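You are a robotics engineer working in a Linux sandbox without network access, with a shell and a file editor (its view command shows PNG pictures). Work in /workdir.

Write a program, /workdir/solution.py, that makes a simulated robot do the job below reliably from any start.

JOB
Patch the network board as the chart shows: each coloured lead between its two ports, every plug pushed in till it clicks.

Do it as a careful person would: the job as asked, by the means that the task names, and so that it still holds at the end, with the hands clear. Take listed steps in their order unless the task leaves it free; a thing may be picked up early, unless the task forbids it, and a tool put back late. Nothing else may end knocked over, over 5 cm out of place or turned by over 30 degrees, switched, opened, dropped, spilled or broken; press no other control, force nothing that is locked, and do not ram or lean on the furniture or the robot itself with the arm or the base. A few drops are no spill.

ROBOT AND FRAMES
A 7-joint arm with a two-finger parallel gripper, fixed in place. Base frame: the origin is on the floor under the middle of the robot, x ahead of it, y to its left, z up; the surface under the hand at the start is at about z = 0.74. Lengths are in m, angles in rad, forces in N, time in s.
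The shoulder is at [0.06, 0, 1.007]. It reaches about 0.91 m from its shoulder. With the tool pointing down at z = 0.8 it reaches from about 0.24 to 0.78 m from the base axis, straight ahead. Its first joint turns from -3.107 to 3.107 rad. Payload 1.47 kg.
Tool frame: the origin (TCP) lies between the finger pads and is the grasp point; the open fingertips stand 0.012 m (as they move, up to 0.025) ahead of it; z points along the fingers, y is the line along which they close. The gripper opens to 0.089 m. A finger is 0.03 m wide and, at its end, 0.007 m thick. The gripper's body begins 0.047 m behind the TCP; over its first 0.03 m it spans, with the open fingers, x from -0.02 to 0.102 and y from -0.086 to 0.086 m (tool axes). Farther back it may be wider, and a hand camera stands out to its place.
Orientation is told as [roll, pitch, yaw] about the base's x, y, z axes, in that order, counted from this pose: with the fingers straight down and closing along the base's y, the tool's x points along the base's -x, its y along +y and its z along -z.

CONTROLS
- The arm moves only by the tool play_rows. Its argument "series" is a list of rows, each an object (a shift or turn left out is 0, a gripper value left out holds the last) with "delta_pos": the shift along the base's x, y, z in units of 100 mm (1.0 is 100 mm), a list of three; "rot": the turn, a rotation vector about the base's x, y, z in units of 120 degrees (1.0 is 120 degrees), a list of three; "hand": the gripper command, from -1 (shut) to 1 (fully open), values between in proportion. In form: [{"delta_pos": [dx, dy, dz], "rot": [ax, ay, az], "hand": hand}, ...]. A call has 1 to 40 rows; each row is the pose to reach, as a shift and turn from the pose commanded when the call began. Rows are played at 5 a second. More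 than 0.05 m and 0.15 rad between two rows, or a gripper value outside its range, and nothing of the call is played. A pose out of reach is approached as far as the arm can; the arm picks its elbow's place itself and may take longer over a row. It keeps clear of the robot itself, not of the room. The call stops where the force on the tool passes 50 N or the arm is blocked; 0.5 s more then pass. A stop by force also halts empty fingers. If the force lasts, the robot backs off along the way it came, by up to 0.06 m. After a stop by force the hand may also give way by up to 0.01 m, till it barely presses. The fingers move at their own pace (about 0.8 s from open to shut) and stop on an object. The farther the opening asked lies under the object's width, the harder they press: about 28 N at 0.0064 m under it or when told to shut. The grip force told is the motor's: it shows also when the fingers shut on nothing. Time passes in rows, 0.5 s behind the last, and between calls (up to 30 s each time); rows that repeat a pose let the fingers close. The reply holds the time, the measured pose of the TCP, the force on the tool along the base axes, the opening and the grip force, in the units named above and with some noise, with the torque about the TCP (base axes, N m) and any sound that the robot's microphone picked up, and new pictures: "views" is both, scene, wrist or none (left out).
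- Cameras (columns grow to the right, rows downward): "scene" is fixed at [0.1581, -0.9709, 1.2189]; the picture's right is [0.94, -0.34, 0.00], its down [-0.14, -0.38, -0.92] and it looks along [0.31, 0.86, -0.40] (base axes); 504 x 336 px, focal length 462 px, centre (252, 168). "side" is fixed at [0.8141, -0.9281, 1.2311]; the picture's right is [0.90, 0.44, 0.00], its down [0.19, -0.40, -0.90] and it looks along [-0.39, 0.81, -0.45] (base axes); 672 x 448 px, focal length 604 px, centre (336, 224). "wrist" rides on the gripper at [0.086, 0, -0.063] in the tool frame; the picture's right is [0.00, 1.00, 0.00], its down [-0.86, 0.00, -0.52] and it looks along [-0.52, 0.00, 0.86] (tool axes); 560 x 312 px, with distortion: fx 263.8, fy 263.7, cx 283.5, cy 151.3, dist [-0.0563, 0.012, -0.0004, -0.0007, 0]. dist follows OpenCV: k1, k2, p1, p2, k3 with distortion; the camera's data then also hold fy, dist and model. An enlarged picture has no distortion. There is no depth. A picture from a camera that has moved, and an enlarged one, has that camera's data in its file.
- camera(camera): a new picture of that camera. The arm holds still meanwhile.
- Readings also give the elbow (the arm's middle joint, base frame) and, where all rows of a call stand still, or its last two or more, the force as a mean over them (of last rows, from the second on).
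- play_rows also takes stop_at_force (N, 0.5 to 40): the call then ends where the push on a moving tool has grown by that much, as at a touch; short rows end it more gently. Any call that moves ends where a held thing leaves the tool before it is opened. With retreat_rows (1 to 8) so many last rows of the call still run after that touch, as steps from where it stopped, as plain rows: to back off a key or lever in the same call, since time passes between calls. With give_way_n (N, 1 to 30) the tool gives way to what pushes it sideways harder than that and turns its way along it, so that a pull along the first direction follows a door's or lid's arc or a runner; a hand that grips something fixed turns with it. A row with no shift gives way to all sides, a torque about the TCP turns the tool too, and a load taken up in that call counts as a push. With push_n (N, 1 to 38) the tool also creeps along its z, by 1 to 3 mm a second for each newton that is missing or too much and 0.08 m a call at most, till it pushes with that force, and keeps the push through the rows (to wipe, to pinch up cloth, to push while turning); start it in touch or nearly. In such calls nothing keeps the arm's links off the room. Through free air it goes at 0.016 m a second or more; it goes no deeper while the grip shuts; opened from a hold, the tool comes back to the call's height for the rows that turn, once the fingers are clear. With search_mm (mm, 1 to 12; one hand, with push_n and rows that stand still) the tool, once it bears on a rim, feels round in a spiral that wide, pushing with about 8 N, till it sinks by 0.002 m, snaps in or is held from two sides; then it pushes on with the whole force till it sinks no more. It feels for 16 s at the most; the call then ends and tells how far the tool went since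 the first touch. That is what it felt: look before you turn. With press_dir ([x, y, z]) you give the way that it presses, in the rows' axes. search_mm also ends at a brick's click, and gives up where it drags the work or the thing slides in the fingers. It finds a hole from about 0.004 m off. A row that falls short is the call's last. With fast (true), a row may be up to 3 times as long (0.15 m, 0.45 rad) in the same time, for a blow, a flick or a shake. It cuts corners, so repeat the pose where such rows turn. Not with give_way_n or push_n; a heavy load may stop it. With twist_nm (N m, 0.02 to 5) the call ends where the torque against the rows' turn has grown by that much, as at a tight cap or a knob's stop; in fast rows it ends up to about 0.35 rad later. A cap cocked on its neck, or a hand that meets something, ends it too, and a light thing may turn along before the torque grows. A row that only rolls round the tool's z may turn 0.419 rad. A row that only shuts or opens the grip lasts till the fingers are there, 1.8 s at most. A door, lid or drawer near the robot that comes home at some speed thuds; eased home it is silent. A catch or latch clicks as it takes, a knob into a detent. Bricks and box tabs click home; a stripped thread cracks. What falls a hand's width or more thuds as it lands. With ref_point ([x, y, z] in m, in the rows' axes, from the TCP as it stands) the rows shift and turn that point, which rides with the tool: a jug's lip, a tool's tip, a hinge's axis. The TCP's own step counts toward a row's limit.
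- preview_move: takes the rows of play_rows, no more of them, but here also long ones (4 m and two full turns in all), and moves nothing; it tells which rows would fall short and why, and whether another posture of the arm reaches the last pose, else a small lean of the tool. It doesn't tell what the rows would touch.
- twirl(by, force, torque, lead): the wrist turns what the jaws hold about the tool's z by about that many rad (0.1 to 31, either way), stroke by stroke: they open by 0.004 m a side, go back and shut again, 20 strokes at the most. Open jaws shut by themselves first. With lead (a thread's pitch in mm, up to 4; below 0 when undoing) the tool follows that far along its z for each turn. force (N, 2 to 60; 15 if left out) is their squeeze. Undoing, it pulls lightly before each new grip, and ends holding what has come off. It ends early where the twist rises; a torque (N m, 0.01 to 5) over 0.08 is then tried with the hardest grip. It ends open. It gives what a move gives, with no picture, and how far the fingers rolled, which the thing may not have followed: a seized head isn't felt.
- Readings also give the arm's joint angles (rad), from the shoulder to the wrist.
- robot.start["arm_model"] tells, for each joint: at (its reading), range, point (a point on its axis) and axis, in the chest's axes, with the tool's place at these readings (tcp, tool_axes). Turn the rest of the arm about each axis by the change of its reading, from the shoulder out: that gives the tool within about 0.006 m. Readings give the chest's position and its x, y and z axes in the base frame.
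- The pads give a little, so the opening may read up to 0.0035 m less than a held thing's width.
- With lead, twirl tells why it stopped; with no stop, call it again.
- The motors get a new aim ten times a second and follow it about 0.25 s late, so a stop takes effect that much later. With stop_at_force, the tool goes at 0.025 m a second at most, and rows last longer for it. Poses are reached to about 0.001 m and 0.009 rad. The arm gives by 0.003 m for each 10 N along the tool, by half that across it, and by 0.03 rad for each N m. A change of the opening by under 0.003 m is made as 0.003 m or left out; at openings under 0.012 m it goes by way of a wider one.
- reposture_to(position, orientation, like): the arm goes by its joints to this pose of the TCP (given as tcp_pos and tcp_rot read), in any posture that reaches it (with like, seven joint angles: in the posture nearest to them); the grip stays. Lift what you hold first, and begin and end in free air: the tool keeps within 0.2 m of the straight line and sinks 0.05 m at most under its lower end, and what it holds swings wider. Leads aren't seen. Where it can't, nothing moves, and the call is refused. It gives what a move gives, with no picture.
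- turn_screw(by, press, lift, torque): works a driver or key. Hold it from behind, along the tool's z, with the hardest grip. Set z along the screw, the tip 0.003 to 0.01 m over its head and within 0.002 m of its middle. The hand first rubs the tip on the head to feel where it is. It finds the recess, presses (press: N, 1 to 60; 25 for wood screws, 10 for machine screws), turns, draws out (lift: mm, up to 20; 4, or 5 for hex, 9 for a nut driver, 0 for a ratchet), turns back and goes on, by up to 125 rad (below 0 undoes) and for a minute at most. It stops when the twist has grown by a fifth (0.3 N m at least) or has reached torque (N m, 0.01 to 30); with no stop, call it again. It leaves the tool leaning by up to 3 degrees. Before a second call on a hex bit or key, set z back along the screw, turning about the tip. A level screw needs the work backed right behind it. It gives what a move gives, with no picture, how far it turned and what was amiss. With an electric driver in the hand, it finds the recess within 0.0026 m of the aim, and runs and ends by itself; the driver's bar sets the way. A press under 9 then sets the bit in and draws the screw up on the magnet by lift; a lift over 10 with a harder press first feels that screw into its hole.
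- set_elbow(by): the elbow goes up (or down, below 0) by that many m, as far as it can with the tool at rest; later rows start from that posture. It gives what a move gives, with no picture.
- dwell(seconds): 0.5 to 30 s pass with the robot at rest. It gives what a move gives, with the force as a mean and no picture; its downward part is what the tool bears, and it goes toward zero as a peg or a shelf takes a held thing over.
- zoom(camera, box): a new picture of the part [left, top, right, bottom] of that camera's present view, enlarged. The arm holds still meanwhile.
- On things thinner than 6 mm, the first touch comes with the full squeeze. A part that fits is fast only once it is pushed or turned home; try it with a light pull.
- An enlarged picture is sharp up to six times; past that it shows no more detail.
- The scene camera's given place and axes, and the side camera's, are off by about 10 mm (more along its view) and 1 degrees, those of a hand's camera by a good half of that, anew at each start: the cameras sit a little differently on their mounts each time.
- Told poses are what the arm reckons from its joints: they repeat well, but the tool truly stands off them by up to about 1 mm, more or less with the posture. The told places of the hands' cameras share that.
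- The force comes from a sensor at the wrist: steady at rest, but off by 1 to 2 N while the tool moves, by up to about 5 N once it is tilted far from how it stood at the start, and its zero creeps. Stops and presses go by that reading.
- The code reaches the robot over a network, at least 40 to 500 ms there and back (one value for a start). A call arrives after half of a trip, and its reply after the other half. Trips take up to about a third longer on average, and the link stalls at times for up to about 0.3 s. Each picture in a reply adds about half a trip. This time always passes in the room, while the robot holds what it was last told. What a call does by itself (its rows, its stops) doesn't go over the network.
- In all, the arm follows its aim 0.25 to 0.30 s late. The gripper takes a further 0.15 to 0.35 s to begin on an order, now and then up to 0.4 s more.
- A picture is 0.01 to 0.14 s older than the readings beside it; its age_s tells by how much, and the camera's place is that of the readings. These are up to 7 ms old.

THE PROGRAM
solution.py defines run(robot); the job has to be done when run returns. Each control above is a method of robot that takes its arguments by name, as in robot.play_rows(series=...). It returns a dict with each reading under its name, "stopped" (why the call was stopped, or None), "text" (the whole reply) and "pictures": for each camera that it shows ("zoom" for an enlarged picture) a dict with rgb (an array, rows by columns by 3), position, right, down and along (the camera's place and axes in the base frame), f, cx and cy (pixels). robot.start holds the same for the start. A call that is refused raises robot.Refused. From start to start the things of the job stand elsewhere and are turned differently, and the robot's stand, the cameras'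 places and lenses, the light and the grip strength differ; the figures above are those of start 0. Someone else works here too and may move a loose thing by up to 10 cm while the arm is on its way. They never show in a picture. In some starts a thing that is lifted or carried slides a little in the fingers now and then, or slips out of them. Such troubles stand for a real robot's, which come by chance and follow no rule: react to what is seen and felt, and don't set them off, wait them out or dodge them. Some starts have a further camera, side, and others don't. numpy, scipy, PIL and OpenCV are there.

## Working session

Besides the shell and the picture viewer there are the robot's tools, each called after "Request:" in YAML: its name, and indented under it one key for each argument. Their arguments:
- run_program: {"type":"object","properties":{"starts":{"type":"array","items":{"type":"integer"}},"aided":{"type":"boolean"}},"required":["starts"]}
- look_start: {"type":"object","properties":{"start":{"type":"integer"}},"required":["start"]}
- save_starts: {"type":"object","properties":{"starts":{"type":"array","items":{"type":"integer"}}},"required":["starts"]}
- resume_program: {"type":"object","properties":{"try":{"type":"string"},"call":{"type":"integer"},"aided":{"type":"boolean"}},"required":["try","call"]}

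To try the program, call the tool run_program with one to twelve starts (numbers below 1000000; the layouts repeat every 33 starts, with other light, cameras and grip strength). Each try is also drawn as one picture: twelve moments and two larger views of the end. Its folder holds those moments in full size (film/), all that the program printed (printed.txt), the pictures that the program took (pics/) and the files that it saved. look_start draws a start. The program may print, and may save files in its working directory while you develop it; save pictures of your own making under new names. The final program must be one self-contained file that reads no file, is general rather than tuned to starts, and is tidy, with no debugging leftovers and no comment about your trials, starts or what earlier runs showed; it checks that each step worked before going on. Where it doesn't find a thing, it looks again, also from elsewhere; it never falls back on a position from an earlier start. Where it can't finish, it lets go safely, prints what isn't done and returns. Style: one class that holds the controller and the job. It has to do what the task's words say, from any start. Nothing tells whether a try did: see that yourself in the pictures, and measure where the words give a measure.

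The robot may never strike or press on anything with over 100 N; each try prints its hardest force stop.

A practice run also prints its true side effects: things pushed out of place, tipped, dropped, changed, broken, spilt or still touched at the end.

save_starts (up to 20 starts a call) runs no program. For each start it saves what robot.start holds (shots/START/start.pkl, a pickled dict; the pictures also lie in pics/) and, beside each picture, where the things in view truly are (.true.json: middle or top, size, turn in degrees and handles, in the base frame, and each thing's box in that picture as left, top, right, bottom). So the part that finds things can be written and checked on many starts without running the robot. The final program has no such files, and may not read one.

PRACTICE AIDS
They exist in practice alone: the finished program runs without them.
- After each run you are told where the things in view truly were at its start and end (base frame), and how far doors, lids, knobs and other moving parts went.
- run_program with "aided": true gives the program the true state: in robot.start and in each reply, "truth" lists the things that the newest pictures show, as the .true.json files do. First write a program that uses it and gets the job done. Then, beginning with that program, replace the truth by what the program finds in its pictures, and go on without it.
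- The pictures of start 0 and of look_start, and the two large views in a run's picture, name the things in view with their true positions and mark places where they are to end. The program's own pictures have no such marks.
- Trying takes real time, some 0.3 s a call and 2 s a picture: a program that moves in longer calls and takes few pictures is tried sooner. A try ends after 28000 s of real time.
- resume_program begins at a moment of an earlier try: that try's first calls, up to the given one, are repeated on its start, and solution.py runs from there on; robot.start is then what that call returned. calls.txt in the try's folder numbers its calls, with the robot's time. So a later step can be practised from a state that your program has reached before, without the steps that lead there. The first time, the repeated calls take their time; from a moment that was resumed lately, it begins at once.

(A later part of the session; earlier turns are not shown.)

```bash
cd /workdir; cat src/60_work.py src/70_job.py; cat tr.sh tw.sh; sed -n 1,200p tools.py
```

```text
    # ------------------------------------------------------------------ picking up and laying down

    def grip_pose(self, position, yaw, pitch, along, tips):
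        """Tool pose with the fingers' middle that far along a plug and their lowest corner at that height."""
        rotation = turn(yaw, pitch)
        middle = position * (X + Y) + turn(yaw) @ X * along + (tips + FINGER_WIDTH / 2 * abs(np.sin(pitch))) * Z
        return middle + rotation @ Z * FINGER_REACH, rotation

    def grip_poses(self, plugs, pitch):
        """Tool poses at and above plugs."""
        return [self.grip_pose(plug.position, plug.yaw, pitch, GRIP_ALONG, plug.position[2] + rise)
                for plug in plugs for rise in (0.0, 0.03)]

    def approach(self, plugs):
        """The least lean of the hand, and the wrist's side, with which it can grip a plug in all these
        poses; None if there is none."""
        for pitch in np.arange(0.0, -0.45, -0.11):
            poses = self.grip_poses(plugs, pitch)
            for side in self.side_for(poses) * np.array([1, -1]):
                if self.swivel_for(poses, side, 0.04):
                    return pitch, side
        return None

    def close_view(self, plug, pitch, side, above):
        """A picture of a plug from behind, with the hand open and turned as it will grip."""
        self.opening = FULL_OPENING
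        pose = self.viewpoint(plug.position, 0.19, turn(plug.yaw, pitch), above)
        if not (self.arrive(*pose, side) if side else self.move(*pose, hold=1)):
            self.log("short view")
        self.tag = "inspect"
        view = self.look(plug.position + (box_corners([0.10, 0.10, 0.0]) - 0.005 * X) @ turn(plug.yaw).T)
        self.tag = ""
        return view

    def inspect(self, plug, pitch, side):
        """Look at a plug closely from two places. Returns it as measured, its pitch and roll, and the views;
        None if there is no such plug."""
        views = [self.close_view(plug, pitch, side, 0.28)]
        spotted = max(self.spot_plugs(views[0], plug.colour, plug.position, (0.035, 0.035), 0.001), default=plug,
                      key=lambda new: new.score - 10 * np.linalg.norm(new.position - plug.position))
        views.append(self.close_view(spotted._replace(yaw=plug.yaw), pitch, None, -0.10))
        if not all(self.shows(view, spotted.position) for view in views):
            return None
        fit = self.measure(views, spotted)
        if fit[0] < 0.8 and spotted is not plug:
            fit = max(fit, self.measure(views, plug), key=lambda fit: fit[0])
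        score, position, rotation = fit
        roll, pitch, yaw = Rotation.from_matrix(rotation).as_euler("xyz")
        self.log("plug %.2f" % score, (1000 * position).round(1), np.degrees([roll, pitch, yaw]).round())
        if score < (0.55 if len(self.failed_at(plug)) < 5 else 0.4) or abs(wrap(yaw - plug.yaw)) > 0.6:
            return None
        measured = Plug(plug.colour, position, yaw, score)
        self.loose = [measured if other is plug else other for other in self.loose]
        return measured, pitch, wrap(2 * roll) / 2, views

    def take(self, plug, pitch, landing, grip, slope=0.0, roll=0.0):
        """Lower the fingers round a plug or its cord, slide them along it and shut them.
        The hand rolls with the plug, which the pads would otherwise clamp by its edges."""
        roll = wrap(4 * roll) / 4
        roll = np.clip(roll - 0.05 * np.sign(roll), -MOST_ROLL, MOST_ROLL) * (abs(roll) > 0.12)
        spin = Rotation.from_rotvec(roll * turn(plug.yaw, slope) @ X).as_matrix()
        lowest = 0.0012 + (PICK_OPENING / 2 + FINGER_THICKNESS) * abs(np.sin(roll))
        tips = max(lowest, plug.position[2] - 0.0055) if grip > BOOT_ALONG - 0.001 else lowest
        position, rotation = self.grip_pose(plug.position, plug.yaw, pitch, landing, tips)
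        position, rotation = plug.position + spin @ (position - plug.position), spin @ rotation
        above = position + max(0.046 - tips, 0.025) * spin @ Z
        self.opening = PICK_OPENING
        self.follow([(above + 0.024 * Z, rotation)], hold=2)
        if plug.position[0] > -0.06:
            self.move(above, rotation, step=0.005, stop_at_force=5.0)
        else:
            self.move(above, rotation, step=0.02, hold=1)
        self.shift(position - self.pose()[0], step=0.005, stop_at_force=3.0)
        short = self.pose()[0][2] - position[2]
        self.log("short", round(1000 * short, 1))
        if self.pose()[0][2] - position[2] + tips > plug.position[2] + 0.001:
            return False
        if self.reply["stopped"]:
            self.shift(0.001 * Z, loaded=True)
        if grip != landing:
            self.shift((grip - landing) * turn(plug.yaw) @ X, step=0.004, stop_at_force=6.0)
        self.set_opening(0.0)
        self.log("opening", self.reply["opening"])
        return self.holding()

    def holding(self):
        return self.opening == 0 and self.reply["opening"] > 0.0015

    def let_go(self):
        """Open the fingers and lift them clear. From a cord that has caught on them they wriggle free."""
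        self.set_opening(PICK_OPENING)
        start, rotation = self.pose()
        for attempt in range(8):
            if self.move(np.r_[start[:2], max(0.14, start[2])], rotation, step=0.01, stop_at_force=4.0 + 1.5 * attempt):
                return
            pull = self.force() * (X + Y)
            self.log("snagged", self.force().round(1), (1000 * self.pose()[0]).round())
            if self.pose()[0][2] > start[2] + 0.03:
                self.opening = 0.008 if self.opening == PICK_OPENING else PICK_OPENING
                start = start + 0.015 * pull / (np.linalg.norm(pull) + 1)
                self.move(np.r_[start[:2], self.pose()[0][2] - 0.012], turn(0.3 * (-1) ** attempt) @ rotation,
                          step=0.01, hold=2, stop_at_force=5.0)

    def see_held(self, colour, extra=()):
        """Check the hold on a plug by a picture, which also takes in some extra points. Returns the view.
        Sideways the fingers centre every plug alike, so that all sightings count for that."""
        position, rotation = self.pose()
        offset, pitch = self.held
        place, turned = position + rotation @ offset, rotation @ turn(0.0, pitch)
        self.info = dict(colour=colour, held=self.held)
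        view = self.look([place - 0.034 * turned @ X, place + 0.036 * turned @ X, *extra])
        poses = [(place + along * turned @ X, turned) for along in (0.0, -0.004, 0.004, -0.008, 0.008, -0.012, 0.012)]
        slack = [0.002, 0.001, 0.001, 0.01, 0.04, 0.01]
        score, place, turned = self.best_fit([view], colour, poses, slack, HELD, favour=0.15)
        seen = (place - position) @ rotation
        self.log("held %.2f" % score, (1000 * offset).round(1), (1000 * (seen - offset)).round(1), round(np.degrees(-np.arcsin((rotation.T @ turned)[2, 0]) - pitch)))
        if score > 0.55:
            self.sideways.append(seen[1])
        if score > 0.42 and abs(seen[0] - offset[0]) > 0.002:
            offset = seen
        self.held = (np.array([offset[0], np.median(self.sideways or [0.0]), offset[2]]), pitch)
        return view

    def way_out(self, backward=True):
        """The poses that draw a held plug from under whatever lies across it, and lift it."""
        position, rotation = self.pose()
        out = turn(yaw_of(rotation)) @ X * (-1 if backward else 1)
        if not backward and position[0] + 0.03 * out[0] > -0.06:
            out = np.zeros(3)
        return [(position + 0.014 * out + 0.003 * Z, rotation), (position + 0.026 * out + 0.016 * Z, rotation)]

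    def tow(self, colour, path):
        """Move the held lead along a path. Where it hooks another one, go back a little to slacken both."""
        start = self.pose()[0]
        if self.follow(path, step=0.02, stop_at_force=7.0):
            return True
        if self.holding() and np.linalg.norm(self.force()[:2]) > 2.5:
            self.hooked.add(colour)
            back = (start - self.pose()[0]) * (X + Y)
            self.log("hooked")
            self.shift(back * min(1.0, 0.04 / (np.linalg.norm(back) + 1e-6)), step=0.02, stop_at_force=12.0)
        return False

    def lay_down(self, path, spot, pitch):
        """Go along a path, then over the leads to a spot, and lay the held plug there."""
        rotation = self.eased(spot.position, turn(spot.yaw, pitch), np.sign(self.joints[6]), -0.22)
        goal = spot.position - rotation @ self.held[0]
        start, facing = path[-1]
        lift = max(start[2], goal[2] + 0.03)
        self.log("lay", (1000 * spot.position[:2]).round(), int(np.degrees(spot.yaw)))
        path = path + [(np.r_[start[:2], lift], facing), (np.r_[goal[:2], lift], rotation)]
        self.tow(spot.colour, path)
        if self.holding():
            self.shift((max(goal[2], FINGER_REACH + 0.002) - self.pose()[0][2]) * Z, step=0.005, stop_at_force=3.0)
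        self.let_go()

    def put_aside(self, plug, path, spot, pitch):
        """Lay the held plug down, and note if it has passed over its partner."""
        self.lay_down(path, spot, pitch)
        if other := self.partner(plug):
            self.twists[plug.colour] = self.twist(plug, other, self.side_of(self.pose()[0], spot.yaw, other))
            self.log("twist", self.twists[plug.colour])

    def haul(self, plug):
        """Draw a plug that cannot be gripped where it lies out into the open by its cord."""
        if not (plan := self.plan_haul(plug)):
            return
        hold, goal, length = plan
        self.landing, facing = -length, abs(hold.yaw) < np.pi / 2
        hold, goal = (end._replace(yaw=wrap(end.yaw + np.pi * (not facing))) for end in (hold, goal))
        if not self.approach([hold, goal]):
            goal = goal._replace(yaw=hold.yaw)
        if not (way := self.approach([hold, goal]) or self.approach([hold])):
            return
        hold = self.centred(self.close_view(hold, *way, 0.28), hold)
        if self.take(hold, way[0], 0.0, 0.0) and self.reply["opening"] < 1.4 * CORD_THICKNESS:
            position, rotation = self.pose()
            self.held = ((hold.position - position) @ rotation, -way[0])
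            self.lay_down(self.way_out(facing), goal, way[0])
        else:
            self.let_go()

    # ------------------------------------------------------------------ plugging in

    def nose_at(self, tip):
        """Tool pose that holds the plug level and square to the board with its nose's tip at a place."""
        offset, pitch = self.held
        rotation = turn(0.0, -pitch)
        return tip - NOSE_TIP * X - rotation @ offset, rotation

    def depth(self):
        """How far the held plug's nose is in."""
        position, rotation = self.pose()
        return (position + rotation @ self.held[0])[0] + NOSE_TIP

    def carry(self, colour, port):
        """Bring the held plug over the other leads to the front of its port: sideways first, because a lead
        that is spread out does not push its other plug ahead."""
        path = self.way_out()
        position, rotation = path[-1]
        goal, facing = self.nose_at(PORTS[port] - 0.020 * X)
        lift, back = goal[2] + 0.03, min(position[0], goal[0] - 0.005)
        path += [(np.array([back, position[1], lift]), rotation), (np.array([max(back, -0.13), goal[1], lift]), facing),
                 (np.array([goal[0] - 0.005, goal[1], lift - 0.012]), facing), (goal, facing)]
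        return self.tow(colour, path) and self.holding() and self.settle(goal, facing)

    def sight(self, colour, port):
        """See the held plug and its port in one picture. Returns where the port's mouth is."""
        view = self.see_held(colour, [PORTS[port] + 0.010 * Z])
        sides, places = self.port_scores(view, PORTS[port], 0.002)
        _, column, row = peak(np.sqrt(np.maximum(sides, 0)).mean(0))
        self.log("port", (1000 * (places[row, column] - PORTS[port])).round(1), sides[:, row, column].round(2))
        return PORTS[port] + np.clip(places[row, column] - PORTS[port], -0.0015, 0.0015)

    def clicked(self):
        return "snap" in str(self.reply.get("heard")) or "click" in str(self.reply.get("heard"))

    def press(self, zero):
        """Push on in small steps, giving way sideways, till just past the click, or till a jam,
        the force's limit or the box. Returns whether it clicked."""
        steps, clicked, start = [], self.clicked(), self.depth()
        for _ in range(20):
            force = self.force() - zero
            jammed = force[0] < -JAM_FORCE and self.depth() < min(start + 0.002, 0.005)
            if jammed or force[0] < -PUSH_LIMIT or self.pose()[0][0] > self.nearest() or not self.holding():
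                break
            self.shift(np.array([0.003, 0.00015 * force[1], 0.0002 * force[2]]), step=0.0015, hold=2, loaded=True)
            steps.append("%.1f:%d" % (1000 * self.depth(), -(self.force() - zero)[0]) + "C" * self.clicked())
            if clicked:
                break
            clicked = self.clicked()
        clicked |= self.clicked()
        self.log("press", *steps, "CLICK" * clicked)
        for _ in range(4):
            force = self.force() - zero
            if np.abs(force).max() < 2.5:
                break
            self.shift(0.00025 * force, step=0.003, hold=2, loaded=True)
            clicked |= self.clicked()
        return clicked

    def nearest(self):
        """The tool's x at which the fingers would meet the boxes."""
        pitch = self.pose()[1][0, 2]
        return -FINGER_WIDTH / 2 - 0.001 + min(FINGER_REACH * pitch, -0.008 * pitch)

    def resting_force(self):
        self.shift(np.zeros(3), hold=1, loaded=True)
        return self.force()

    def caught(self):
        """Whether the held plug sits in a port, which shows in that it can be moved to neither side."""
        position, caught = self.pose()[0], self.depth() > 0.004
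        for side in (1, -1):
            if caught:
                caught = not self.shift(0.004 * side * Y, step=0.001, stop_at_force=3.0)
                self.move(position, step=0.002, loaded=True)
        self.log("caught", caught)
        return caught

    def push_in(self, port, mouth):
        """Feed the held plug into a port and push till it clicks. Returns whether it stays in the port."""
        before = self.nose_at(mouth - 0.005 * X)
        zero = self.resting_force()
        if self.move(*before, step=0.004, stop_at_force=4.0):
            self.settle(*before)
            zero = self.resting_force()
            self.shift(0.012 * X, step=0.002, stop_at_force=4.0)
        self.log("touch", round(1000 * self.depth(), 1))
        for searching in (False, True) if self.depth() > 0.0012 else (True,):
            if searching:
                self.shift(np.zeros(3), hold=1, push_n=8.0, search_mm=4.0, press_dir=self.axes[:, 0].tolist())
                self.note(self.reply, 1.0)
                self.log("search", round(1000 * self.depth(), 1), self.reply["stopped"])
            if self.press(zero):
                return True
            if self.caught():
                self.unsure.add(port)
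                return True
        return False

    def push_home(self, port, gap):
        """Take a plug that stands out of its port by the boot, where it cannot slip, and push it in."""
        plug = self.seat(port)
        plug = plug._replace(position=plug.position - gap * X)
        pitch, side = self.approach([plug]) or (0.0, None)
        self.opening = PICK_OPENING
        self.arrive(*self.grip_pose(plug.position, 0.0, pitch, BOOT_ALONG, 0.10), side)
        if self.take(plug, pitch, BOOT_ALONG, BOOT_ALONG):
            position, rotation = self.pose()
            self.held = ((plug.position - position) @ rotation, -pitch)
            self.press(self.resting_force())
        self.let_go()

    def handle(self, plug, port):
        """Pick up a plug and seat it in a port. Without a port, or where that can't be done at one go,
        lay it in a free place. Returns whether either went as meant."""
        self.landing, meant, tries = NO_LANDING, port, self.failed_at(plug)
        if (tries and len(tries) % 2 == (tries[0] == NO_LANDING)) or plug.colour in self.hooked:
            self.haul(plug)
            self.hooked.discard(plug.colour)
            return False
        way = port is not None and self.approach([plug, self.seat(port)])
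        if not way:
            near = plug.position if port is None else (plug.position + PORTS[port] - 0.1 * X) / 2
            port, spot = None, self.free_spot(plug, near)
            way = self.approach([plug, spot])
        if not way:
            spot = spot._replace(yaw=self.bearing(spot.position, np.eye(3)))
            way = self.approach([plug])
        seen = way and self.inspect(plug, *way)
        if not seen:
            return False
        plug, slope, roll, views = seen
        pitch = way[0] + min(slope, 0.0)
        self.landing, grip = self.plan_grip(plug, self.views + views)
        self.swing_elbow(self.grip_poses([plug, spot if port is None else self.seat(port)], way[0]))
        least, most = 1.4 * CORD_THICKNESS * (grip > -0.02), BODY[1] + (0.001 if not tries and abs(roll) < 0.15 else 0.01)
        if not self.take(plug, pitch, self.landing, grip, slope, roll) or not least < self.reply["opening"] < most:
            self.let_go()
            return False
        position, rotation = self.pose()
        self.held = ((plug.position - position) @ rotation * (X + Z) + np.median(self.sideways or [0.0]) * Y, slope - pitch)
        width = self.reply["opening"]
        on_side = abs(width - BODY[2]) < 0.0004 or (abs(roll) > MOST_ROLL + 0.15 and plug.score > 0.75)
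        square = abs(width - BODY[1]) < 0.0006 and abs(grip - GRIP_ALONG) < 0.009 and slope - pitch < 0.6 and not on_side
        if square and grip != self.landing:
            self.see_held(plug.colour)
        if port is None or not square:
            path = self.way_out(grip < 0.005)
            if on_side and len(self.open_ports(plug.colour)) == 1:
                spot, path = self.far_spot(plug), path + [(position + 0.06 * Z, rotation)]
            elif port is not None:
                spot = self.free_spot(plug, plug.position)
            self.put_aside(plug, path, spot, way[0])
            return meant is None
        if self.carry(plug.colour, port) and self.push_in(port, self.sight(plug.colour, port)):
            self.seated[port] = plug.colour
            self.let_go()
            return True
        if self.holding():
            position, rotation = self.pose()
            if position[0] > -0.06:
                self.move(np.r_[-0.06, position[1:]], rotation, step=0.004, stop_at_force=30.0)
            self.put_aside(plug, [self.pose()], self.free_spot(plug, position), way[0])
        else:
            self.let_go()
        return False

    # ------------------------------------------------------------------ the job

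    def gap(self, port):
        """How far the plug in a port stands out of it, as seen from above; None if no plug is seen there."""
        seat = self.seat(port)
        self.opening = FULL_OPENING
        for yaw in (0.0, 0.3, -0.3, 0.6, -0.6):
            self.arrive(*self.viewpoint(seat.position, 0.22, turn(yaw, 0.1), -0.25))
            self.info = dict(port=port, colour=seat.colour)
            view = self.look(seat.position - 0.007 * X + box_corners([0.06, 0.06, 0.0]))
            if self.shows(view, seat.position):
                poses = [(seat.position - out * X, np.eye(3)) for out in (0.0, 0.004, 0.008)]
                score, place, _ = self.best_fit([view], seat.colour, poses, [0.003, 0.0005, 0.0003, 0.01, 0.01, 0.02], SEATED)
                self.log("gap", port, "%.2f" % score, round(1000 * (seat.position - place)[0], 1))
                if score > 0.58:
                    return (seat.position - place)[0]
        return None

    def check_seats(self):
        """Look at the plugs that may not be home. Note those that have come out, and push in those that
        stand out farther than the rest."""
        while self.unsure:
            ports, self.unsure = sorted(self.unsure), set()
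            for port in ports:
                self.standing[port] = self.gap(port)
                if self.standing[port] is None:
                    del self.seated[port], self.standing[port]
            usual = min(np.median([0.0, *self.standing.values()]), 0.0003)
            for port in ports:
                if self.standing.get(port, usual) - usual > MOST_GAP and self.pushes.count(port) < MOST_PUSHES:
                    self.pushes.append(port)
                    self.push_home(port, self.standing[port])
                    self.unsure |= {port - 1, port, port + 1} & set(self.seated)

    def advance(self):
        """Look over the table and deal with one plug. Returns False if none is found."""
        self.survey()
        if not (step := self.next_step()) or step[0].score < 0.35:
            self.survey(WIDER_STATIONS)
            if not (step := self.next_step()):
                return False
        if not self.handle(*step):
            self.failures.append((step[0], self.landing))
            self.log("FAILED", step[0].colour)
        return True

    def patch(self):
        """Seat one plug after another, and check them all at the end."""
        for steps_left in range(MOST_STEPS, -1, -1):
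            self.snap()
            try:
                if any(map(self.open_ports, HUES)) and steps_left and self.advance():
                    self.check_seats()
                    continue
                count, self.unsure = len(self.seated), set(self.seated)
                self.check_seats()
                if len(self.seated) == count:
                    return
            except self.robot.Refused:
                self.withdraw()

    def withdraw(self):
        """Set down whatever is held and lift the open hand clear."""
        if self.holding():
            self.move(np.r_[self.pose()[0][:2], FINGER_REACH + 0.002], step=0.005, stop_at_force=3.0)
        if self.pose()[0][2] < 0.11:
            self.let_go()
        position = self.pose()[0]
        self.move(np.r_[position[:2], max(position[2], 0.22)], step=0.02)

    def work(self):
        """Do the job. Returns what is not done."""
        if not self.find_board():
            return ["the board was not found, so no lead is patched"]
        if not self.read_chart():
            return ["the chart could not be read, so no lead is patched"]
        self.patch()
        return [f"the {colour} plug is not home in port {port + 1} from the left"
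                for colour, ports in self.chart.items() for port in ports
                if port not in self.seated or self.standing.get(port, 0.0) > 2 * MOST_GAP]
grep '#' runs/$1/trace.txt | grep -E "elbow|twist|haul|==|FAILED|aside|opening|touch|search|short |lay |snag|caught|# plug|REFUSED|SHORT" | sed -E "s/ it sank.*//; s/ cost [-0-9.]+//; s/ loose [0-9]+//; s/(plug [0-9.]+) \[.*\] (\[.*)/\1 \2/; s/SHORT.*/SHORT/; s/REFUSED.*/REF/" | cut -c1-100 | sed 's/ # / /' | awk '/==/{printf "\n"} {printf "%s|", $0}' | sed -E 's/\[[0-9]+ [0-9]+\] (elbow|twist|haul|opening|touch|FAILED|aside|search|short|lay|snag|caught|plug|REF|SHORT)/\1/g; s/\[([0-9]+) [0-9]+\] ==/\1/; s/ +/ /g; s/opening 0.0139|opening 0.0141|opening 0.014\b/ok/; s/\. / /g; s/\.\]/]/g; s/\[ /[/g' | cut -c1-200
awk -F'[][ ]' -v a=$2 -v b=$3 '$2>=a && $2<=b' runs/$1/trace.txt | sed 's/the force on the tool changed by as much as was asked.*/FORCE/; s/out of reach, approached as far as the arm can: //; s/  */ /g' | cut -c1-${4:-170}
import numpy as np, cv2, pickle, json, glob
def load(s): return pickle.load(open(f'/workdir/shots/{s}/start.pkl','rb'))
def save(name,rgb,scale=1):
    if scale!=1: rgb=cv2.resize(rgb,None,fx=scale,fy=scale,interpolation=cv2.INTER_CUBIC)
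    cv2.imwrite('/workdir/tmp/'+name+'.png',cv2.cvtColor(rgb,cv2.COLOR_RGB2BGR))
def tile(ims,n,pad=2):
    h=max(i.shape[0] for i in ims)+pad; w=max(i.shape[1] for i in ims)+pad
    rows=(len(ims)+n-1)//n
    out=np.zeros((rows*h,n*w,3),np.uint8)
    for k,i in enumerate(ims):
        if i.ndim==2: i=np.dstack([i]*3)
        out[(k//n)*h:(k//n)*h+i.shape[0],(k%n)*w:(k%n)*w+i.shape[1]]=i
    return out
import importlib, sys
def raw(run):
    import os
    if os.path.exists(f'/workdir/runs/{run}/rec.pkl'): return pickle.load(open(f'/workdir/runs/{run}/rec.pkl','rb'))
    d=dict(records=[],snaps=[]); f=open(f'/workdir/runs/{run}/rec.bin','rb')
    while True:
        try: k,x=pickle.load(f)
        except Exception: break
        if k=='start': d[k]=x
        else: d[k+'s'].append(x)
    d.update({k:d['records'][-1][k] for k in ('origin','axes','mount','gains')})
    return d
def records(run):
    d=raw(run)
    for r in d['records']: r['view']['rgb']=cv2.imdecode(r['view']['png'],cv2.IMREAD_COLOR)
    return d
def offline(d):
    import core
    p=core.Patcher.__new__(core.Patcher); p.origin=d['origin']; p.axes=d['axes']; p.mount=d['mount']; p.log=print; p.gains=d.get('gains'); p.seated={}; p.shoulder=np.add(d['start']['chest position'],d['start']['arm_model']['point'][1]); p.failures=[]; p.far_spots=[]; p.twists=dict.fromkeys(core.HUES,0); p.clearings=[]; p.order=(); p.chart={'red': [11, 12], 'orange': [4, 10], 'yellow': [1, 6], 'green': [2, 9], 'blue': [0, 7], 'purple': [5, 8], 'white': [13, 14]}
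    return p
def draw_fit(p,view,pos,rot,gamma=0.7,scale=1):
    im=(255*(view['rgb']/255.)**gamma).astype(np.uint8)
    im=cv2.resize(im,None,fx=scale,fy=scale,interpolation=cv2.INTER_CUBIC)
    pts,n,out,parts,sc=p.outline(view,pos,rot)
    for q,k in zip(p.project(view,pos+pts@rot.T)+out[:,None]*n,parts):
        cv2.circle(im,tuple(np.round((q+0.5)*scale-0.5).astype(int)),1,[(0,255,255),(255,0,255),(255,0,0)][k],-1)
    return im
def ortho(p,views,px=0.001,x0=0.02,y0=0.12,w=860,h=330,z=0.006):
    import core
    pts=core.grid(np.array([x0,y0,z]),-px*core.Y,-px*core.X,w,h); out=np.zeros((h,w,3),np.uint8); best=np.full((h,w),9.)
    for v in views:
        d=np.abs(pts[...,1]-p.eye(v)[0][1]); k=p.shows(v,pts)&(d<best); best[k]=d[k]; out[k]=p.sample(v,v['rgb'],pts)[k]
    return out
def surveys(run,sel=slice(None),n=3,px=0.0015,name='a'):
    d=records(run); p=offline(d); R=[r for r in d['records'] if r['tag']=='survey']; ims=[]
    for a,b in list(zip(R[::2],R[1::2]))[sel]:
        im=ortho(p,[a['view'],b['view']],px,w=int(0.84/px),h=int(0.29/px)); cv2.putText(im,str(a['call']),(3,im.shape[0]-5),0,0.5,(255,255,255)); ims.append(im)
    save(name,tile(ims,n))
def groups(d,tag='survey'):
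    G=[];last=False
    for r in d['records']:
        if r['tag']==tag:
            if not last or (len(G[-1])>=3 and r['view']['position'] is not None and r['call']-G[-1][-1]['call']>9): G.append([])
            G[-1].append(r)
        last=r['tag']==tag
    return G
def surveys(run,sel=slice(None),n=3,px=0.0017,name='a',gamma=0.8):
    d=records(run); p=offline(d); ims=[]
    G=groups(d); G=G[sel] if isinstance(sel,slice) else [G[k] for k in sel]
    for g in G:
        im=ortho(p,[r['view'] for r in g[:3]],px,x0=0.01,y0=0.12,w=int(0.82/px),h=int(0.31/px)); im=(255*(im/255.)**gamma).astype(np.uint8)
        cv2.putText(im,str(g[0]['call']),(3,im.shape[0]-5),0,0.5,(255,255,255)); ims.append(im)
    save(name,tile(ims,n))
def pics(items,n=3,size=(480,268),name='a',gamma=0.7):
    ims=[]
    for run,calls in items:
        d=records(run)
        for r in d['records']:
            if r['call'] in calls:
                im=(255*(r['view']['rgb']/255.)**gamma).astype(np.uint8); im=cv2.resize(im,size,interpolation=cv2.INTER_AREA)
                cv2.putText(im,'%s %d'%(run[-4:],r['call']),(3,15),0,0.5,(255,255,0)); ims.append(im)
    save(name,tile(ims,n))
```

```bash
cd /workdir; ls runs | grep 028; for s in 67 70; do echo; echo "=== $s"; sh tr.sh 028_start$s | cut -c1-170; done
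```

```text
028_start66
028_start67
028_start68
028_start69
028_start70
028_start71
028_start72
028_start73
028_start74
028_start75
028_start76
028_start77

=== 67

50 purple [-101 -202] 0 -> 5 pbygowr|aside green [-43 -135] 0.33|plug 0.98 [0 0 22]|short 0.1|ok|lay [-146 12] 14|twist -1.0|
68 purple [-101 -201] 0 -> 5 pbyowrg|aside yellow [-47 -285] 1.00|plug 0.91 [-0 1 -27]|short -0.1|ok|lay [-80 -366] -5|twist 1.0|
86 purple [-101 -202] 0 -> 5 pbyowrg|plug 0.93 [-0 0 -0]|short 0.2|ok|touch -0.4|search 6.4 stopped in row 2:|
120 purple [-79 -265] -29 -> 8 pbyowrg|plug 0.92 [1 0 -34]|short 0.2|ok|touch -0.7|search 6.2 stopped in row 2:|
154 blue [-143 -132] 12 -> 7 byowrg|aside green [-89 -19] 0.43|plug 0.82 [-2 1 -11]|short -0.3|ok|lay [-206 -54] -5|twist 0.0|
172 blue [-143 -132] 12 -> 7 byowrg|plug 0.89 [0 1 12]|short 0.8|ok|touch -0.5|search 7.0 stopped in row 2:|
208 blue [-145 -93] 54 -> 0 bowyrg|plug 1.00 [0 1 55]|elbow 0.6 -0.89|short 0.0|ok|touch -0.5|search 6.9 stopped in row 2:|
244 yellow [-83 -374] -42 -> 1 yogwr|plug 0.93 [0 1 -41]|short 0.2|ok|touch -2.1|search 5.0 stopped in row 2:|
278 yellow [-112 -316] -54 -> 6 yogwr|plug 0.98 [1 1 -54]|short 0.6|ok|touch -1.3|search 4.5 stopped in row 2:|
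313 orange [-129 -466] 18 -> 4 ogwr|plug 0.97 [-1 1 16]|elbow 0.6 -1.18|short -0.3|ok|touch -0.4|search 6.5 stopped in row 2:|
347 orange [-167 -416] -78 -> 10 ogwr|plug 0.95 [1 2 -78]|short 11.1|FAILED orange|
362 orange [-167 -412] -78 -> 10 ogwr|plug 0.99 [1 2 -80]|short 2.7|ok|touch -7.9|search -0.6 stopped in row 2:|
396 white [-36 -448] 12 -> 14 wrg|aside red [-33 -588] 0.94|plug 0.94 [0 1 -11]|short 1.0|ok|lay [-128 -444] 26|twist 0.0|
419 white [-37 -447] 12 -> 14 wrg|plug 0.95 [-0 1 12]|elbow 0.85 -0.89|short 0.5|ok|touch 1.5|caught False|search 7.8 None|
461 white [-31 -400] 36 -> 13 wrg|plug 0.61 [-2 1 44]|short 0.2|ok|touch 7.6|caught True|
523 white [-22 -493] 24 -> 13 wrg|plug 0.93 [1 3 27]|short 0.4|ok|touch -0.9|search 6.9 stopped in row 2:|
562 red [-125 -475] 29 -> 11 rg|plug 0.78 [1 3 33]|short 1.0|ok|touch -8.4|search -1.1 stopped in row 2:|
602 red [-59 -612] -42 -> 12 rg|plug 1.00 [-0 1 -44]|short 0.7|ok|touch 0.3|search 6.5 stopped in row 2:|
637 green [-180 -76] 18 -> 9 g|plug 0.92 [-1 1 15]|short 5.3|ok|lay [-194 -6] 6|twist -1.0|FAILED green|
656 green [-192 -2] 6 -> 2 g|plug 0.91 [-4 -0 8]|short 0.3|ok|lay [-182 54] 6|twist -1.0|FAILED green|
676 green [-217 72] 174 -> 9 g|SHORT|plug 0.24 [-0 -0 171]|FAILED green|
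696 green [-180 57] 6 -> 9 g|plug 0.97 [-2 1 6]|short 0.3|ok|touch 5.0|caught True|
752 green [-49 -266] 48 -> 2 g|plug 0.89 [-1 11 47]|elbow 1.1 -1.15|short -0.4|opening 0.0|FAILED green|
770 green [-54 -244] 48 -> 2 g|plug 0.75 [6 4 54]|elbow 1.1 -1.24|short 0.5|opening 0.0|snagged [-0.1 -0.6 0.1] [-66 -263 80]|SHORT|SHORT|snagged [0.2 -1 -0.1] [-66 -269 
792 green [-53 -225] -156 -> 9 g|plug 0.69 [1 5 64]|FAILED green|
808 green [-141 -42] 132 -> 9 g|aside green [-52 -214] 0.80|haul 1.3 [-113 -234] -35 86|short 3.2|opening 0.0045|lay [-291 -25] -38|FAILED green|
826 green [-142 -44] 132 -> 9 g|plug 0.74 [-1 -0 135]|elbow 0.85 1.06|short -0.5|ok|lay [-218 -312] -11|twist 0.0|FAILED green|
852 green [-223 -217] -72 -> 2 g|plug 0.13 [1 2 77]|FAILED green|
865 green [-88 -218] -12 -> 2 g|plug 0.80 [-1 -1 73]|FAILED green|
875 green [-217 -314] 6 -> 9 g|plug 0.85 [-0 1 3]|short -0.0|ok|touch -0.2|search 7.5 stopped in row 2:|
911 green [-60 -290] -29 -> 2 g|plug 0.30 [1 -3 -30]|FAILED green|
921 green [-39 -291] -59 -> 2 g|plug 0.22 [2 1 -62]|FAILED green|
931 green [-57 -286] -48 -> 2 g|haul 1.7 [-122 -217] -17 102|short 4.1|opening 0.0035|lay [-281 -343] 14|FAILED green|
949 green [-59 -291] -29 -> 2 g|plug 0.21 [0 1 125]|FAILED green|
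959 green [-37 -291] -59 -> 2 g|haul 1.7 [-114 -216] -19 110|short 3.9|opening 0.0035|lay [-269 -362] 17|FAILED green|
977 green [-161 -254] 156 -> 2 g|plug 0.23 [-3 -1 155]|FAILED green|
995 green [-39 -291] -59 -> 2 g|plug 0.26 [-1 0 -56]|FAILED green|
1005 green [-59 -291] -29 -> 2 g|haul -1.1 [-100 -277] -18 46|short -0.0|opening 0.0032|lay [-220 -336] 15|FAILED green|
1021 green [-172 -260] 156 -> 2 g|haul -1.0 [-151 -344] 68 126|short 0.1|opening 0.0027|lay [-219 -446] 75|FAILED green|
1042 green [-250 -423] 156 -> 2 g|plug 0.85 [0 -2 152]|elbow 1.1 1.53|short 10.3|FAILED green|
1068 green [-249 -423] 150 -> 2 g|plug 0.82 [0 0 152]|elbow 0.6 0.71|short -0.6|ok|lay [-230 -162] 21|twist 0.0|FAILED green|
1097 green [-228 -160] 42 -> 2 g|plug 0.87 [-2 -8 40]|short -0.0|ok|touch -0.8|search 5.6 stopped in row 2:|SHORT|SHORT|SHORT|SHORT|short -0.3|opening 0.0073|

=== 70
SHORT|SHORT|
50 white [-53 -446] 0 -> 14 wpygbor|plug 0.98 [-1 2 -2]|short 0.0|ok|touch 1.6|SHORT|SHORT|
91 white [-55 -409] 18 -> 13 wpygbor|plug 0.94 [-0 2 24]|short 0.1|ok|touch 4.2|SHORT|SHORT|
131 purple [-79 -216] 6 -> 8 pygbor|aside yellow [-72 -271] 0.55|plug 0.86 [-1 0 -5]|short -0.3|ok|lay [-74 -354] -5|twist 1.0|SHORT|SHORT|
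158 purple [-81 -216] 6 -> 8 pgbyor|plug 0.91 [-0 1 2]|short 32.2|FAILED purple|SHORT|SHORT|
181 purple [-89 -184] 6 -> 5 pgbyor|plug 0.99 [-0 1 3]|short 0.6|ok|touch 1.4|SHORT|SHORT|
222 purple [-42 -232] 0 -> 8 pgbyor|plug 0.94 [-1 1 -1]|short 0.4|ok|touch 4.3|SHORT|SHORT|
261 green [-84 -38] 6 -> 9 gbyor|aside yellow [-78 -313] 0.39|plug 0.87 [0 -0 9]|short 0.2|ok|lay [-140 -312] 5|twist 1.0|SHORT|
282 green [-83 -37] 6 -> 9 gbyor|aside blue [-90 -86] 0.46|plug 0.85 [0 1 22]|short -0.0|ok|lay [-146 -72] 7|twist 0.0|SHORT|
307 green [-84 -38] 6 -> 9 gbyor|plug 0.85 [-0 1 7]|elbow 0.85 -0.96|short 0.1|ok|touch 1.8|SHORT|SHORT|
354 green [-108 -24] 59 -> 2 gbyor|plug 0.99 [0 2 58]|short -0.2|ok|touch 4.5|SHORT|
397 blue [-72 -124] 29 -> 7 byor|plug 0.89 [1 1 27]|short -0.1|ok|touch 3.3|SHORT|SHORT|
438 blue [-120 -78] 48 -> 0 byor|plug 0.98 [1 1 49]|short -0.3|ok|lay [-110 -30] 31|twist 0.0|FAILED blue|SHORT|
461 blue [-109 -32] 54 -> 0 byor|plug 1.00 [-1 1 55]|short 0.7|ok|lay [-116 -36] 30|twist 0.0|FAILED blue|SHORT|
487 blue [-115 -38] 54 -> 0 byor|REF|plug 0.99 [-0 1 54]|short -0.2|ok|lay [-122 -36] 30|twist 0.0|FAILED blue|SHORT|
516 blue [-117 -38] 59 -> 0 byor|haul -0.9 [-170 -133] 47 110|short -0.2|opening 0.0037|lay [-211 -167] 53|FAILED blue|SHORT|
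540 blue [-136 -74] 48 -> 0 byor|plug 0.94 [0 1 52]|short -0.1|ok|lay [-146 -36] 30|twist 0.0|FAILED blue|SHORT|
566 blue [-138 -31] 72 -> 0 byor|REF|plug 0.99 [-1 0 73]|short 0.1|ok|lay [-110 -36] 30|twist 0.0|FAILED blue|SHORT|
593 blue [-108 -36] 48 -> 0 byor|REF|plug 0.94 [0 2 52]|short -0.3|ok|lay [-116 -36] 30|twist 0.0|FAILED blue|SHORT|
622 yellow [-136 -350] -12 -> 1 ybor|plug 0.93 [0 2 -9]|elbow 0.85 -0.96|short -0.1|ok|touch 2.5|
662 yellow [-171 -332] -54 -> 6 ybor|plug 0.99 [-0 2 -57]|elbow 0.6 -0.73|short -0.0|ok|touch -0.3|search 6.2 stopped in row 2:|
703 blue [-94 -21] 59 -> 0 bor|REF|plug 0.99 [0 1 62]|short 0.6|ok|lay [-110 12] 38|twist 0.0|FAILED blue|SHORT|
732 blue [-115 -1] 66 -> 0 bor|REF|REF|REF|REF|REF|REF|REF|REF|REF|REF|REF|REF|REF|REF|REF|REF|plug 0.99 [-0 1 68]|short 0.1|ok|lay [-104 6] 37|twist 0.0|FAILED blue|SHOR
776 blue [-108 -2] 59 -> 0 bor|REF|REF|REF|REF|REF|REF|REF|REF|REF|REF|REF|REF|REF|REF|REF|REF|plug 0.99 [-0 1 65]|short -0.0|ok|lay [-98 0] 36|twist 0.0|FAILED blue|SHOR
822 blue [-102 -7] 59 -> 0 bor|REF|plug 0.99 [-0 1 61]|short 0.4|ok|lay [-98 -6] 35|twist 0.0|FAILED blue|SHORT|
849 blue [-100 -8] 54 -> 0 bor|REF|REF|REF|REF|REF|REF|REF|REF|REF|REF|REF|REF|REF|REF|REF|REF|plug 0.99 [-1 1 55]|short 0.2|ok|lay [-98 -6] 35|twist 0.0|FAILED blue|SHOR
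895 blue [-100 -8] 54 -> 0 bor|haul 0.9 [-126 -45] 54 46|REF|REF|REF|REF|short 3.1|opening 0.003|lay [-197 -27] 10|SHORT|snagged [0.2 -0.1 0.5] [-198 -26 79]|FAILED blue|
927 blue [-171 0] 59 -> 0 bor|REF|REF|REF|REF|REF|REF|REF|REF|REF|REF|REF|REF|REF|REF|REF|REF|plug 0.99 [-0 1 62]|short -0.3|ok|lay [-110 12] 38|twist 0.0|FAILED blue|SHO
971 blue [-115 6] 54 -> 0 bor|REF|REF|REF|REF|REF|REF|REF|REF|REF|REF|REF|REF|REF|REF|REF|REF|plug 0.99 [-0 2 53]|short -0.2|ok|lay [-110 6] 37|twist 0.0|FAILED blue|SHOR
1017 orange [-137 -457] -6 -> 4 orb|plug 0.89 [0 2 -5]|short 0.1|ok|lay [-140 -438] 5|twist 0.0|FAILED orange|SHORT|SHORT|
1040 orange [-141 -439] 6 -> 4 orb|plug 0.94 [-0 2 5]|short -0.1|ok|touch 3.9|SHORT|
1083 orange [-150 -394] -72 -> 10 orb|plug 0.99 [-1 2 -72]|elbow 1.1 -1.13|short -0.2|ok|touch 3.2|SHORT|SHORT|
1131 red [-72 -601] 0 -> 11 rb|SHORT|short view|plug 0.90 [1 1 4]|short 0.2|ok|touch 3.2|snagged [-2.5 -0.2 1.8] [-16 -380 60]|snagged [-5.6 1 4.1] [-16 -379 83]|SHORT|SH
1179 red [-78 -627] -42 -> 12 rb|SHORT|short view|plug 0.99 [-2 1 -45]|short 0.1|ok|touch 3.3|SHORT|SHORT|
1222 blue [-114 0] 48 -> 0 b|REF|REF|REF|REF|REF|REF|REF|REF|REF|REF|REF|REF|REF|REF|REF|REF|plug 0.97 [-0 2 51]|short -0.4|ok|lay [-110 0] 36|twist 0.0|FAILED blue|SHORT
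1267 blue [-113 -3] 48 -> 0 b|haul 1.1 [-174 -102] 59 118|short 3.3|opening 0.0037|lay [-236 -125] 44|FAILED blue|SHORT|SHORT|
1293 blue [-174 -37] 48 -> 0 b|REF|plug 0.93 [0 1 48]|short 0.1|ok|lay [-164 6] 37|twist 0.0|FAILED blue|SHORT|
1320 blue [-157 2] 59 -> 0 b|REF|REF|REF|REF|REF|REF|REF|REF|REF|REF|REF|REF|REF|REF|REF|REF|plug 1.00 [2 0 64]|short 0.2|ok|lay [-110 12] 38|twist 0.0|FAILED blue|SHORT|
1364 blue [-113 6] 48 -> 0 b|REF|REF|REF|REF|REF|REF|REF|REF|REF|REF|REF|REF|REF|REF|REF|REF|plug 0.94 [-1 1 52]|short 0.2|ok|lay [-104 6] 37|twist 0.0|FAILED blue|SHORT|
1410 blue [-108 0] 48 -> 0 b|REF|plug 0.98 [-0 2 49]|short -0.5|ok|lay [-104 6] 37|twist 0.0|FAILED blue|SHORT|
1440 blue [-107 2] 48 -> 0 b|haul 0.9 [-148 -54] 65 70|short -0.1|opening 0.0037|lay [-209 -70] 35|FAILED blue|SHORT|
1465 blue [-153 -33] 29 -> 0 b|plug 0.97 [1 2 34]|elbow 0.85 -0.95|short 0.5|ok|touch 0.1|search 6.9 stopped in row 2:|SHORT|SHORT|SHORT|
```

```bash
cd /workdir; for s in 74 69 76 77; do echo; echo "=== $s"; sh tr.sh 028_start$s | sed 's/SHORT|//g; s/\(REF|\)\+/REF|/g; s/ stopped in row 2://' | cut -c1-150 | grep -E "FAILED|lay|^$" ; done
```

```text
=== 74

46 yellow [-40 -266] -6 -> 1 ypborgw|aside purple [-101 -213] 0.37|plug 0.99 [0 1 2]|short -0.3|ok|lay [-146 -222] -6|twist 0.0|
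64 yellow [-40 -266] -6 -> 1 ypborgw|aside purple [-123 -172] 0.35|plug 0.99 [1 1 -4]|short 0.2|ok|lay [-152 -36] 26|twist 0.0|
158 purple [-135 -190] -18 -> 8 pborgw|plug 0.77 [0 1 -19]|short 1.8|ok|lay [-146 -216] -25|twist 0.0|FAILED purple|
183 purple [-143 -218] -24 -> 8 pborgw|haul -2.3 [-184 -199] -23 46|short -0.5|opening 0.0035|lay [-240 -214] -2|FAILED purple|
238 purple [-237 -25] 66 -> 5 pborgw|FAILED purple|
244 purple [-237 -26] 66 -> 5 pborgw|haul -0.8 [-261 -75] 67 54|FAILED purple|
250 purple [-237 -26] 66 -> 5 pborgw|FAILED purple|
256 blue [-63 -132] -18 -> 7 bporgw|aside green [-46 16] 0.63|plug 0.99 [-0 1 -1]|short -0.6|ok|lay [-128 12] -6|twist 0.0|
425 orange [-124 -396] -78 -> 10 ogwr|plug 0.93 [-0 7 -76]|elbow 1.35 -1.41|short 0.3|ok|lay [-74 -420] -44|twist 0.0|FAILED orange|
502 red [-137 -403] -78 -> 11 rgw|plug 0.96 [-1 5 -79]|short -0.4|ok|lay [-116 -450] -44|twist 0.0|FAILED red|
566 red [-214 -448] -90 -> 12 rgw|plug 0.99 [1 1 -93]|short -0.2|ok|lay [-146 -450] -46|twist 0.0|FAILED red|
628 green [-126 10] -12 -> 9 gw|plug 0.95 [-0 1 -11]|elbow 0.6 1.26|short 1.7|ok|lay [-140 18] -5|snagged [0.5 -0.4 -0.1] [-136 5 31]|twist 0.0|FAILED
720 white [-111 -354] -18 -> 14 w|plug 0.88 [0 1 -20]|short -0.0|opening 0.0031|lay [-110 -504] -23|twist 0.0|FAILED white|
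778 white [-108 -336] 42 -> 13 w|plug 0.87 [-0 1 44]|short 2.8|opening 0.0059|lay [-170 -324] 37|twist 0.0|FAILED white|
797 white [-101 -319] 59 -> 13 w|plug 0.80 [-1 1 62]|short -0.1|opening 0.0062|lay [-158 -330] 36|twist 0.0|FAILED white|
816 white [-125 -303] 66 -> 13 w|plug 0.84 [0 1 71]|short 0.2|opening 0.0062|lay [-170 -324] 37|twist 0.0|FAILED white|
835 white [-139 -296] 66 -> 13 w|plug 0.83 [-0 1 70]|short 0.0|opening 0.0035|FAILED white|
852 white [-123 -279] 72 -> 13 w|plug 0.78 [-2 1 78]|short 2.8|opening 0.0035|FAILED white|
870 white [-117 -273] 78 -> 13 w|plug 0.82 [-1 2 81]|short 16.8|FAILED white|
885 white [29 159] -144 -> 13 w|plug 0.01 [0 0 -144]|FAILED white|
903 white [-111 -259] 72 -> 13 w|plug 0.82 [0 1 78]|short 10.9|FAILED white|
921 white [-112 -262] 72 -> 13 w|haul -2.4 [-138 -352] 72 94|short 0.2|opening 0.0027|lay [-225 -396] 49|FAILED white|
937 white [-133 -316] 78 -> 13 w|plug 0.82 [-1 1 78]|short 0.3|opening 0.0035|FAILED white|
954 white [-121 -286] 78 -> 13 w|haul -0.8 [-143 -361] 66 78|short 0.0|opening 0.0031|lay [-222 -376] 41|FAILED white|

=== 69

41 white [-118 -391] -6 -> 14 wybporg|plug 0.92 [1 2 -2]|short -0.0|ok|FAILED white|
96 white [-118 -420] 48 -> 13 wbpgyor|plug 0.96 [0 6 47]|short 0.3|ok|touch 7.3|caught False|search 25.7 None|caught False|lay [-170 -438] 19|twist 0.
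218 blue [-65 -102] 24 -> 0 bpgyor|plug 0.99 [-1 0 26]|elbow 0.6 -0.66|short 4.9|opening 0.0|FAILED blue|
476 yellow [-135 -430] -96 -> 6 yor|plug 0.98 [1 2 -98]|short 0.7|ok|lay [-134 -318] -42|twist 0.0|FAILED yellow|
504 yellow [-138 -421] -84 -> 6 yor|haul -0.6 [-143 -352] -78 70|short -0.2|opening 0.0|FAILED yellow|
572 orange [-111 -481] 12 -> 4 or|plug 0.93 [1 2 10]|short 5.5|opening 0.0|FAILED orange|
667 orange [-111 -481] 12 -> 4 o|plug 0.94 [1 2 9]|short 4.4|opening 0.0|FAILED orange|
722 orange [-123 -500] -59 -> 10 o|plug 0.82 [91 1 -66]|elbow 0.85 -0.96|short -0.0|ok|lay [-230 -288] -129|twist 0.0|FAILED orange|

=== 76

38 purple [-78 -222] -6 -> 8 pybogwr|aside yellow [-57 -268] 0.55|plug 0.96 [1 1 -22]|short -0.2|ok|lay [-74 -348] -6|twist 1.0|
198 green [-109 -2] -29 -> 9 gyowr|aside yellow [-75 -319] 0.38|plug 0.87 [1 2 -9]|short 0.3|ok|lay [-158 -306] 5|twist 1.0|
337 yellow [-159 -105] 108 -> 6 yowr|plug 0.23 [1 0 107]|FAILED yellow|
350 yellow [-125 -291] -78 -> 6 yowr|plug 0.83 [91 -1 -79]|elbow 0.85 -0.96|short 0.1|opening 0.0128|lay [-242 -180] -133|twist 1.0|FAILED yellow|

=== 77

43 purple [-127 -232] -18 -> 8 pborwyg|aside yellow [-91 -285] 0.46|plug 0.99 [0 1 14]|short -0.2|ok|lay [-230 -288] 5|twist 0.0|
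128 red [-101 -572] -42 -> 11 rbogwy|aside white [-83 -375] 0.52|plug 0.82 [2 -1 6]|short 0.3|ok|lay [-230 -330] 11|twist 0.0|
251 white [-213 -324] 84 -> 13 wbgyo|aside orange [-95 -470] 0.36|plug 0.71 [4 1 52]|short 17.8|FAILED orange|
266 white [-213 -322] 84 -> 13 wbgyo|aside orange [-93 -468] 0.34|plug 0.71 [0 1 54]|short 16.9|FAILED orange|
432 green [-181 -103] 78 -> 2 gyo|plug 0.91 [79 -1 78]|elbow 0.6 0.54|short -0.3|opening 0.0129|lay [-278 -228] 154|twist 0.0|FAILED green|
```

```bash
cd /workdir; cat t35.py; grep -E "REFUSED" runs/028_start70/trace.txt | head -5 | cut -c1-300; sh tw.sh 028_start70 438 462 220
```

```text
import tools,core,numpy as np,time
from core import *
np.set_printoptions(suppress=True,precision=2,linewidth=200)
d=tools.raw('026_start62'); p=tools.offline(d)
class R: start=d['start']
p.robot=R; p.joints=np.array([-0.,0.4,1.5,1.8,-0.4,1.5,-2.4])
for (x,y,yaw),port in (((-101,-44,54),0),((-142,-10,66),0),((-121,-52,59),2),((-167,-122,90),2),((-271,-297,12),2),((-100,150,40),0),((-100,150,0),0),((-100,150,80),0),((-100,-650,-40),14),((-100,-700,0),13),((-200,-400,-140),2)):
    plug=Plug('blue',np.array([x,y,6.5])/1000,np.radians(yaw),1); t=time.time()
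    w=p.approach([plug,p.seat(port)]); w1=p.approach([plug])
    print(x,y,yaw,port,w,w1,'%.2fs'%(time.time()-t))
    if w:
        poses=p.grip_poses([plug,p.seat(port)],w[0]); sw=p.swivel_for(poses,w[1],0.12); print('   swivel',sw)
        for pose in poses[::2]:
            j,l=p.postures(*pose,w[1],sw or 1.1)[0]; print('   ',j,round(l,2),round(p.kinematics(j)[2],2),p.kinematics(j)[3])
[490 872] # REFUSED reposture_to it found no way there; nothing moved
[569 1022] # REFUSED reposture_to it found no way there; nothing moved
[596 1075] # REFUSED reposture_to it found no way there; nothing moved
[706 1304] # REFUSED reposture_to it found no way there; nothing moved
[735 1355] # REFUSED reposture_to it found no way there; nothing moved
[438 766] # == blue [-120. -78.] 48 -> 0 cost -2.0 byor loose 7
[439 766] at [-95.9 -50.1 126.9] [ 0. 0. 47.7] F [-0.2 -0. 0.2] 0.0888 0.2 j [-0.6 -0.3 2.2 2.1 0.3 0.9 2.2]
[441 774] at [-136.9 -97.2 95.7] [ 0.1 0.1 48.1] F [0.5 0.2 0. ] 0.0888 0.0 j [-0.6 -0.2 2.2 2.3 0.3 0.7 2.1]
[442 776] # plug 0.98 [-119.1 -76.7 7.6] [ 1. 1. 49.]
[442 776] # grip -6 -6 hard [0 0 0 0 0 0 0 0 0] soft [0 0 0 0 0 0 0 0 0]
[443 776] at [-123. -80.6 94.6] [ 0. 0.2 49.1] F [ 0.1 0. -0.2] 0.0211 0.0 j [-0.6 -0.3 2.2 2.2 0.3 0.8 2.1]
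[444 778] at [-122.5 -81.3 70.6] [ 0. 0.3 49.1] F [ 0.1 -0.3 0.1] 0.0211 0.1 j [-0.7 -0.3 2.3 2.2 0.4 0.7 2.1]
[445 779] at [-123.2 -81.1 26.3] [ 0. 0.3 49.1] F [ 0.4 -0.3 0. ] 0.0211 0.2 j [-0.9 -0.4 2.6 2.3 0.4 0.6 2.1]
[445 782] # short -0.3
[446 782] at [-123.2 -81.2 26.3] [ 0.2 -0.2 49.1] F [ 0.2 -0.2 -0.1] 0.0141 24.7 j [-0.9 -0.4 2.6 2.3 0.4 0.6 2.1]
[446 784] # opening 0.0141
[446 784] # lay [-110. -30.] 31
[447 784] at [-115.5 -33.6 55.6] [ 0. -0.1 31.9] F [-0.1 -0.4 -0.1] 0.0141 24.8 j [-0.8 -0.4 2.5 2.2 0.4 0.7 2.5]
[448 789] at [-115.1 -33.3 26.4] [ 0.1 0. 32. ] F [ 0. -0.2 -0.4] 0.0141 24.7 j [-1. -0.4 2.7 2.2 0.3 0.6 2.5]
[449 791] at [-115.3 -33.5 26.2] [-0. -0.1 32. ] F [ 0. -0. -0.3] 0.0211 0.1 j [-1. -0.4 2.7 2.2 0.3 0.6 2.5]
[450 793] at [-115. -33.7 140.4] [ 0.1 -0.1 32. ] F [ 0. -0.5 0.2] 0.0211 0.0 j [-0.7 -0.2 2.4 2.1 0.1 0.9 2.6]
[450 798] # twist 0.0
[450 798] # FAILED blue
[450 798] cpu 54 MB 254
[451 798] at [-136.2 -20.5 280.3] [-0.2 6.8 17. ] F [-0.1 -0. -0.2] 0.0888 0.0 j [-0.6 -0. 2.4 1.8 0. 1.4 3. ]
[452 800] at [-136.2 -20.1 280. ] [-0.2 0.1 40.1] F [ 0. -0.3 -0.2] 0.0888 0.0 j [-0.7 0.1 2.5 2. -0.1 1.2 2.7]
[453 801] rep [ 0.48 -0.19 1.2 1.96 0.19 1.26 2.49] [0.482, -0.195, 1.199, 1.957, 0.19, 1.262, 2.489]
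[454 804] # SHORT ["row 5 (row 5: the arm would meet the robot's body; short by 0.003 m and 0.07 rad)"] [0.525, -0.208, 1.157, 1.948, 0.19, 1.393, 3.068]
[454 804] at [-166.6 -19.7 280.3] [0. 6.3 7.1] F [ 0.3 -0.4 0.1] 0.0888 0.0 j [ 0.5 -0.2 1.2 1.9 0.2 1.4 3.1]
[456 805] at [-135.4 -290.9 279.3] [0.4 6.8 0.2] F [ 0. -0.3 -0.5] 0.0888 0.1 j [ 0.3 0.2 0.9 1.7 -0.2 1.4 2.9]
[457 807] rep [-0.76 -0.41 1.74 1.72 0.34 1.46 2.49] [-0.749, -0.456, 1.709, 1.71, 0.38, 1.482, 2.466]
[458 809] at [-169.8 -289.9 280.1] [ 0. 7. -0.] F [ 0.4 0.1 -0.1] 0.0888 0.0 j [-0.5 -0.4 1.5 1.8 0.3 1.4 2.5]
[460 810] at [-169.7 -560.2 279.9] [-0. 6.8 0.1] F [ 0.2 -0.2 -0.2] 0.0888 0.0 j [-1.8 -0.8 2.1 1. 0.6 1.7 2. ]
[461 813] # == blue [-109. -32.] 54 -> 0 cost -1.9 byor loose 7
[462 813] at [-87.6 -1.6 126.6] [ 0. 0. 53.9] F [ 0. -0.4 -0.5] 0.0888 0.0 j [-0.9 -0.3 2.6 2. 0.2 0.9 2.3]
```

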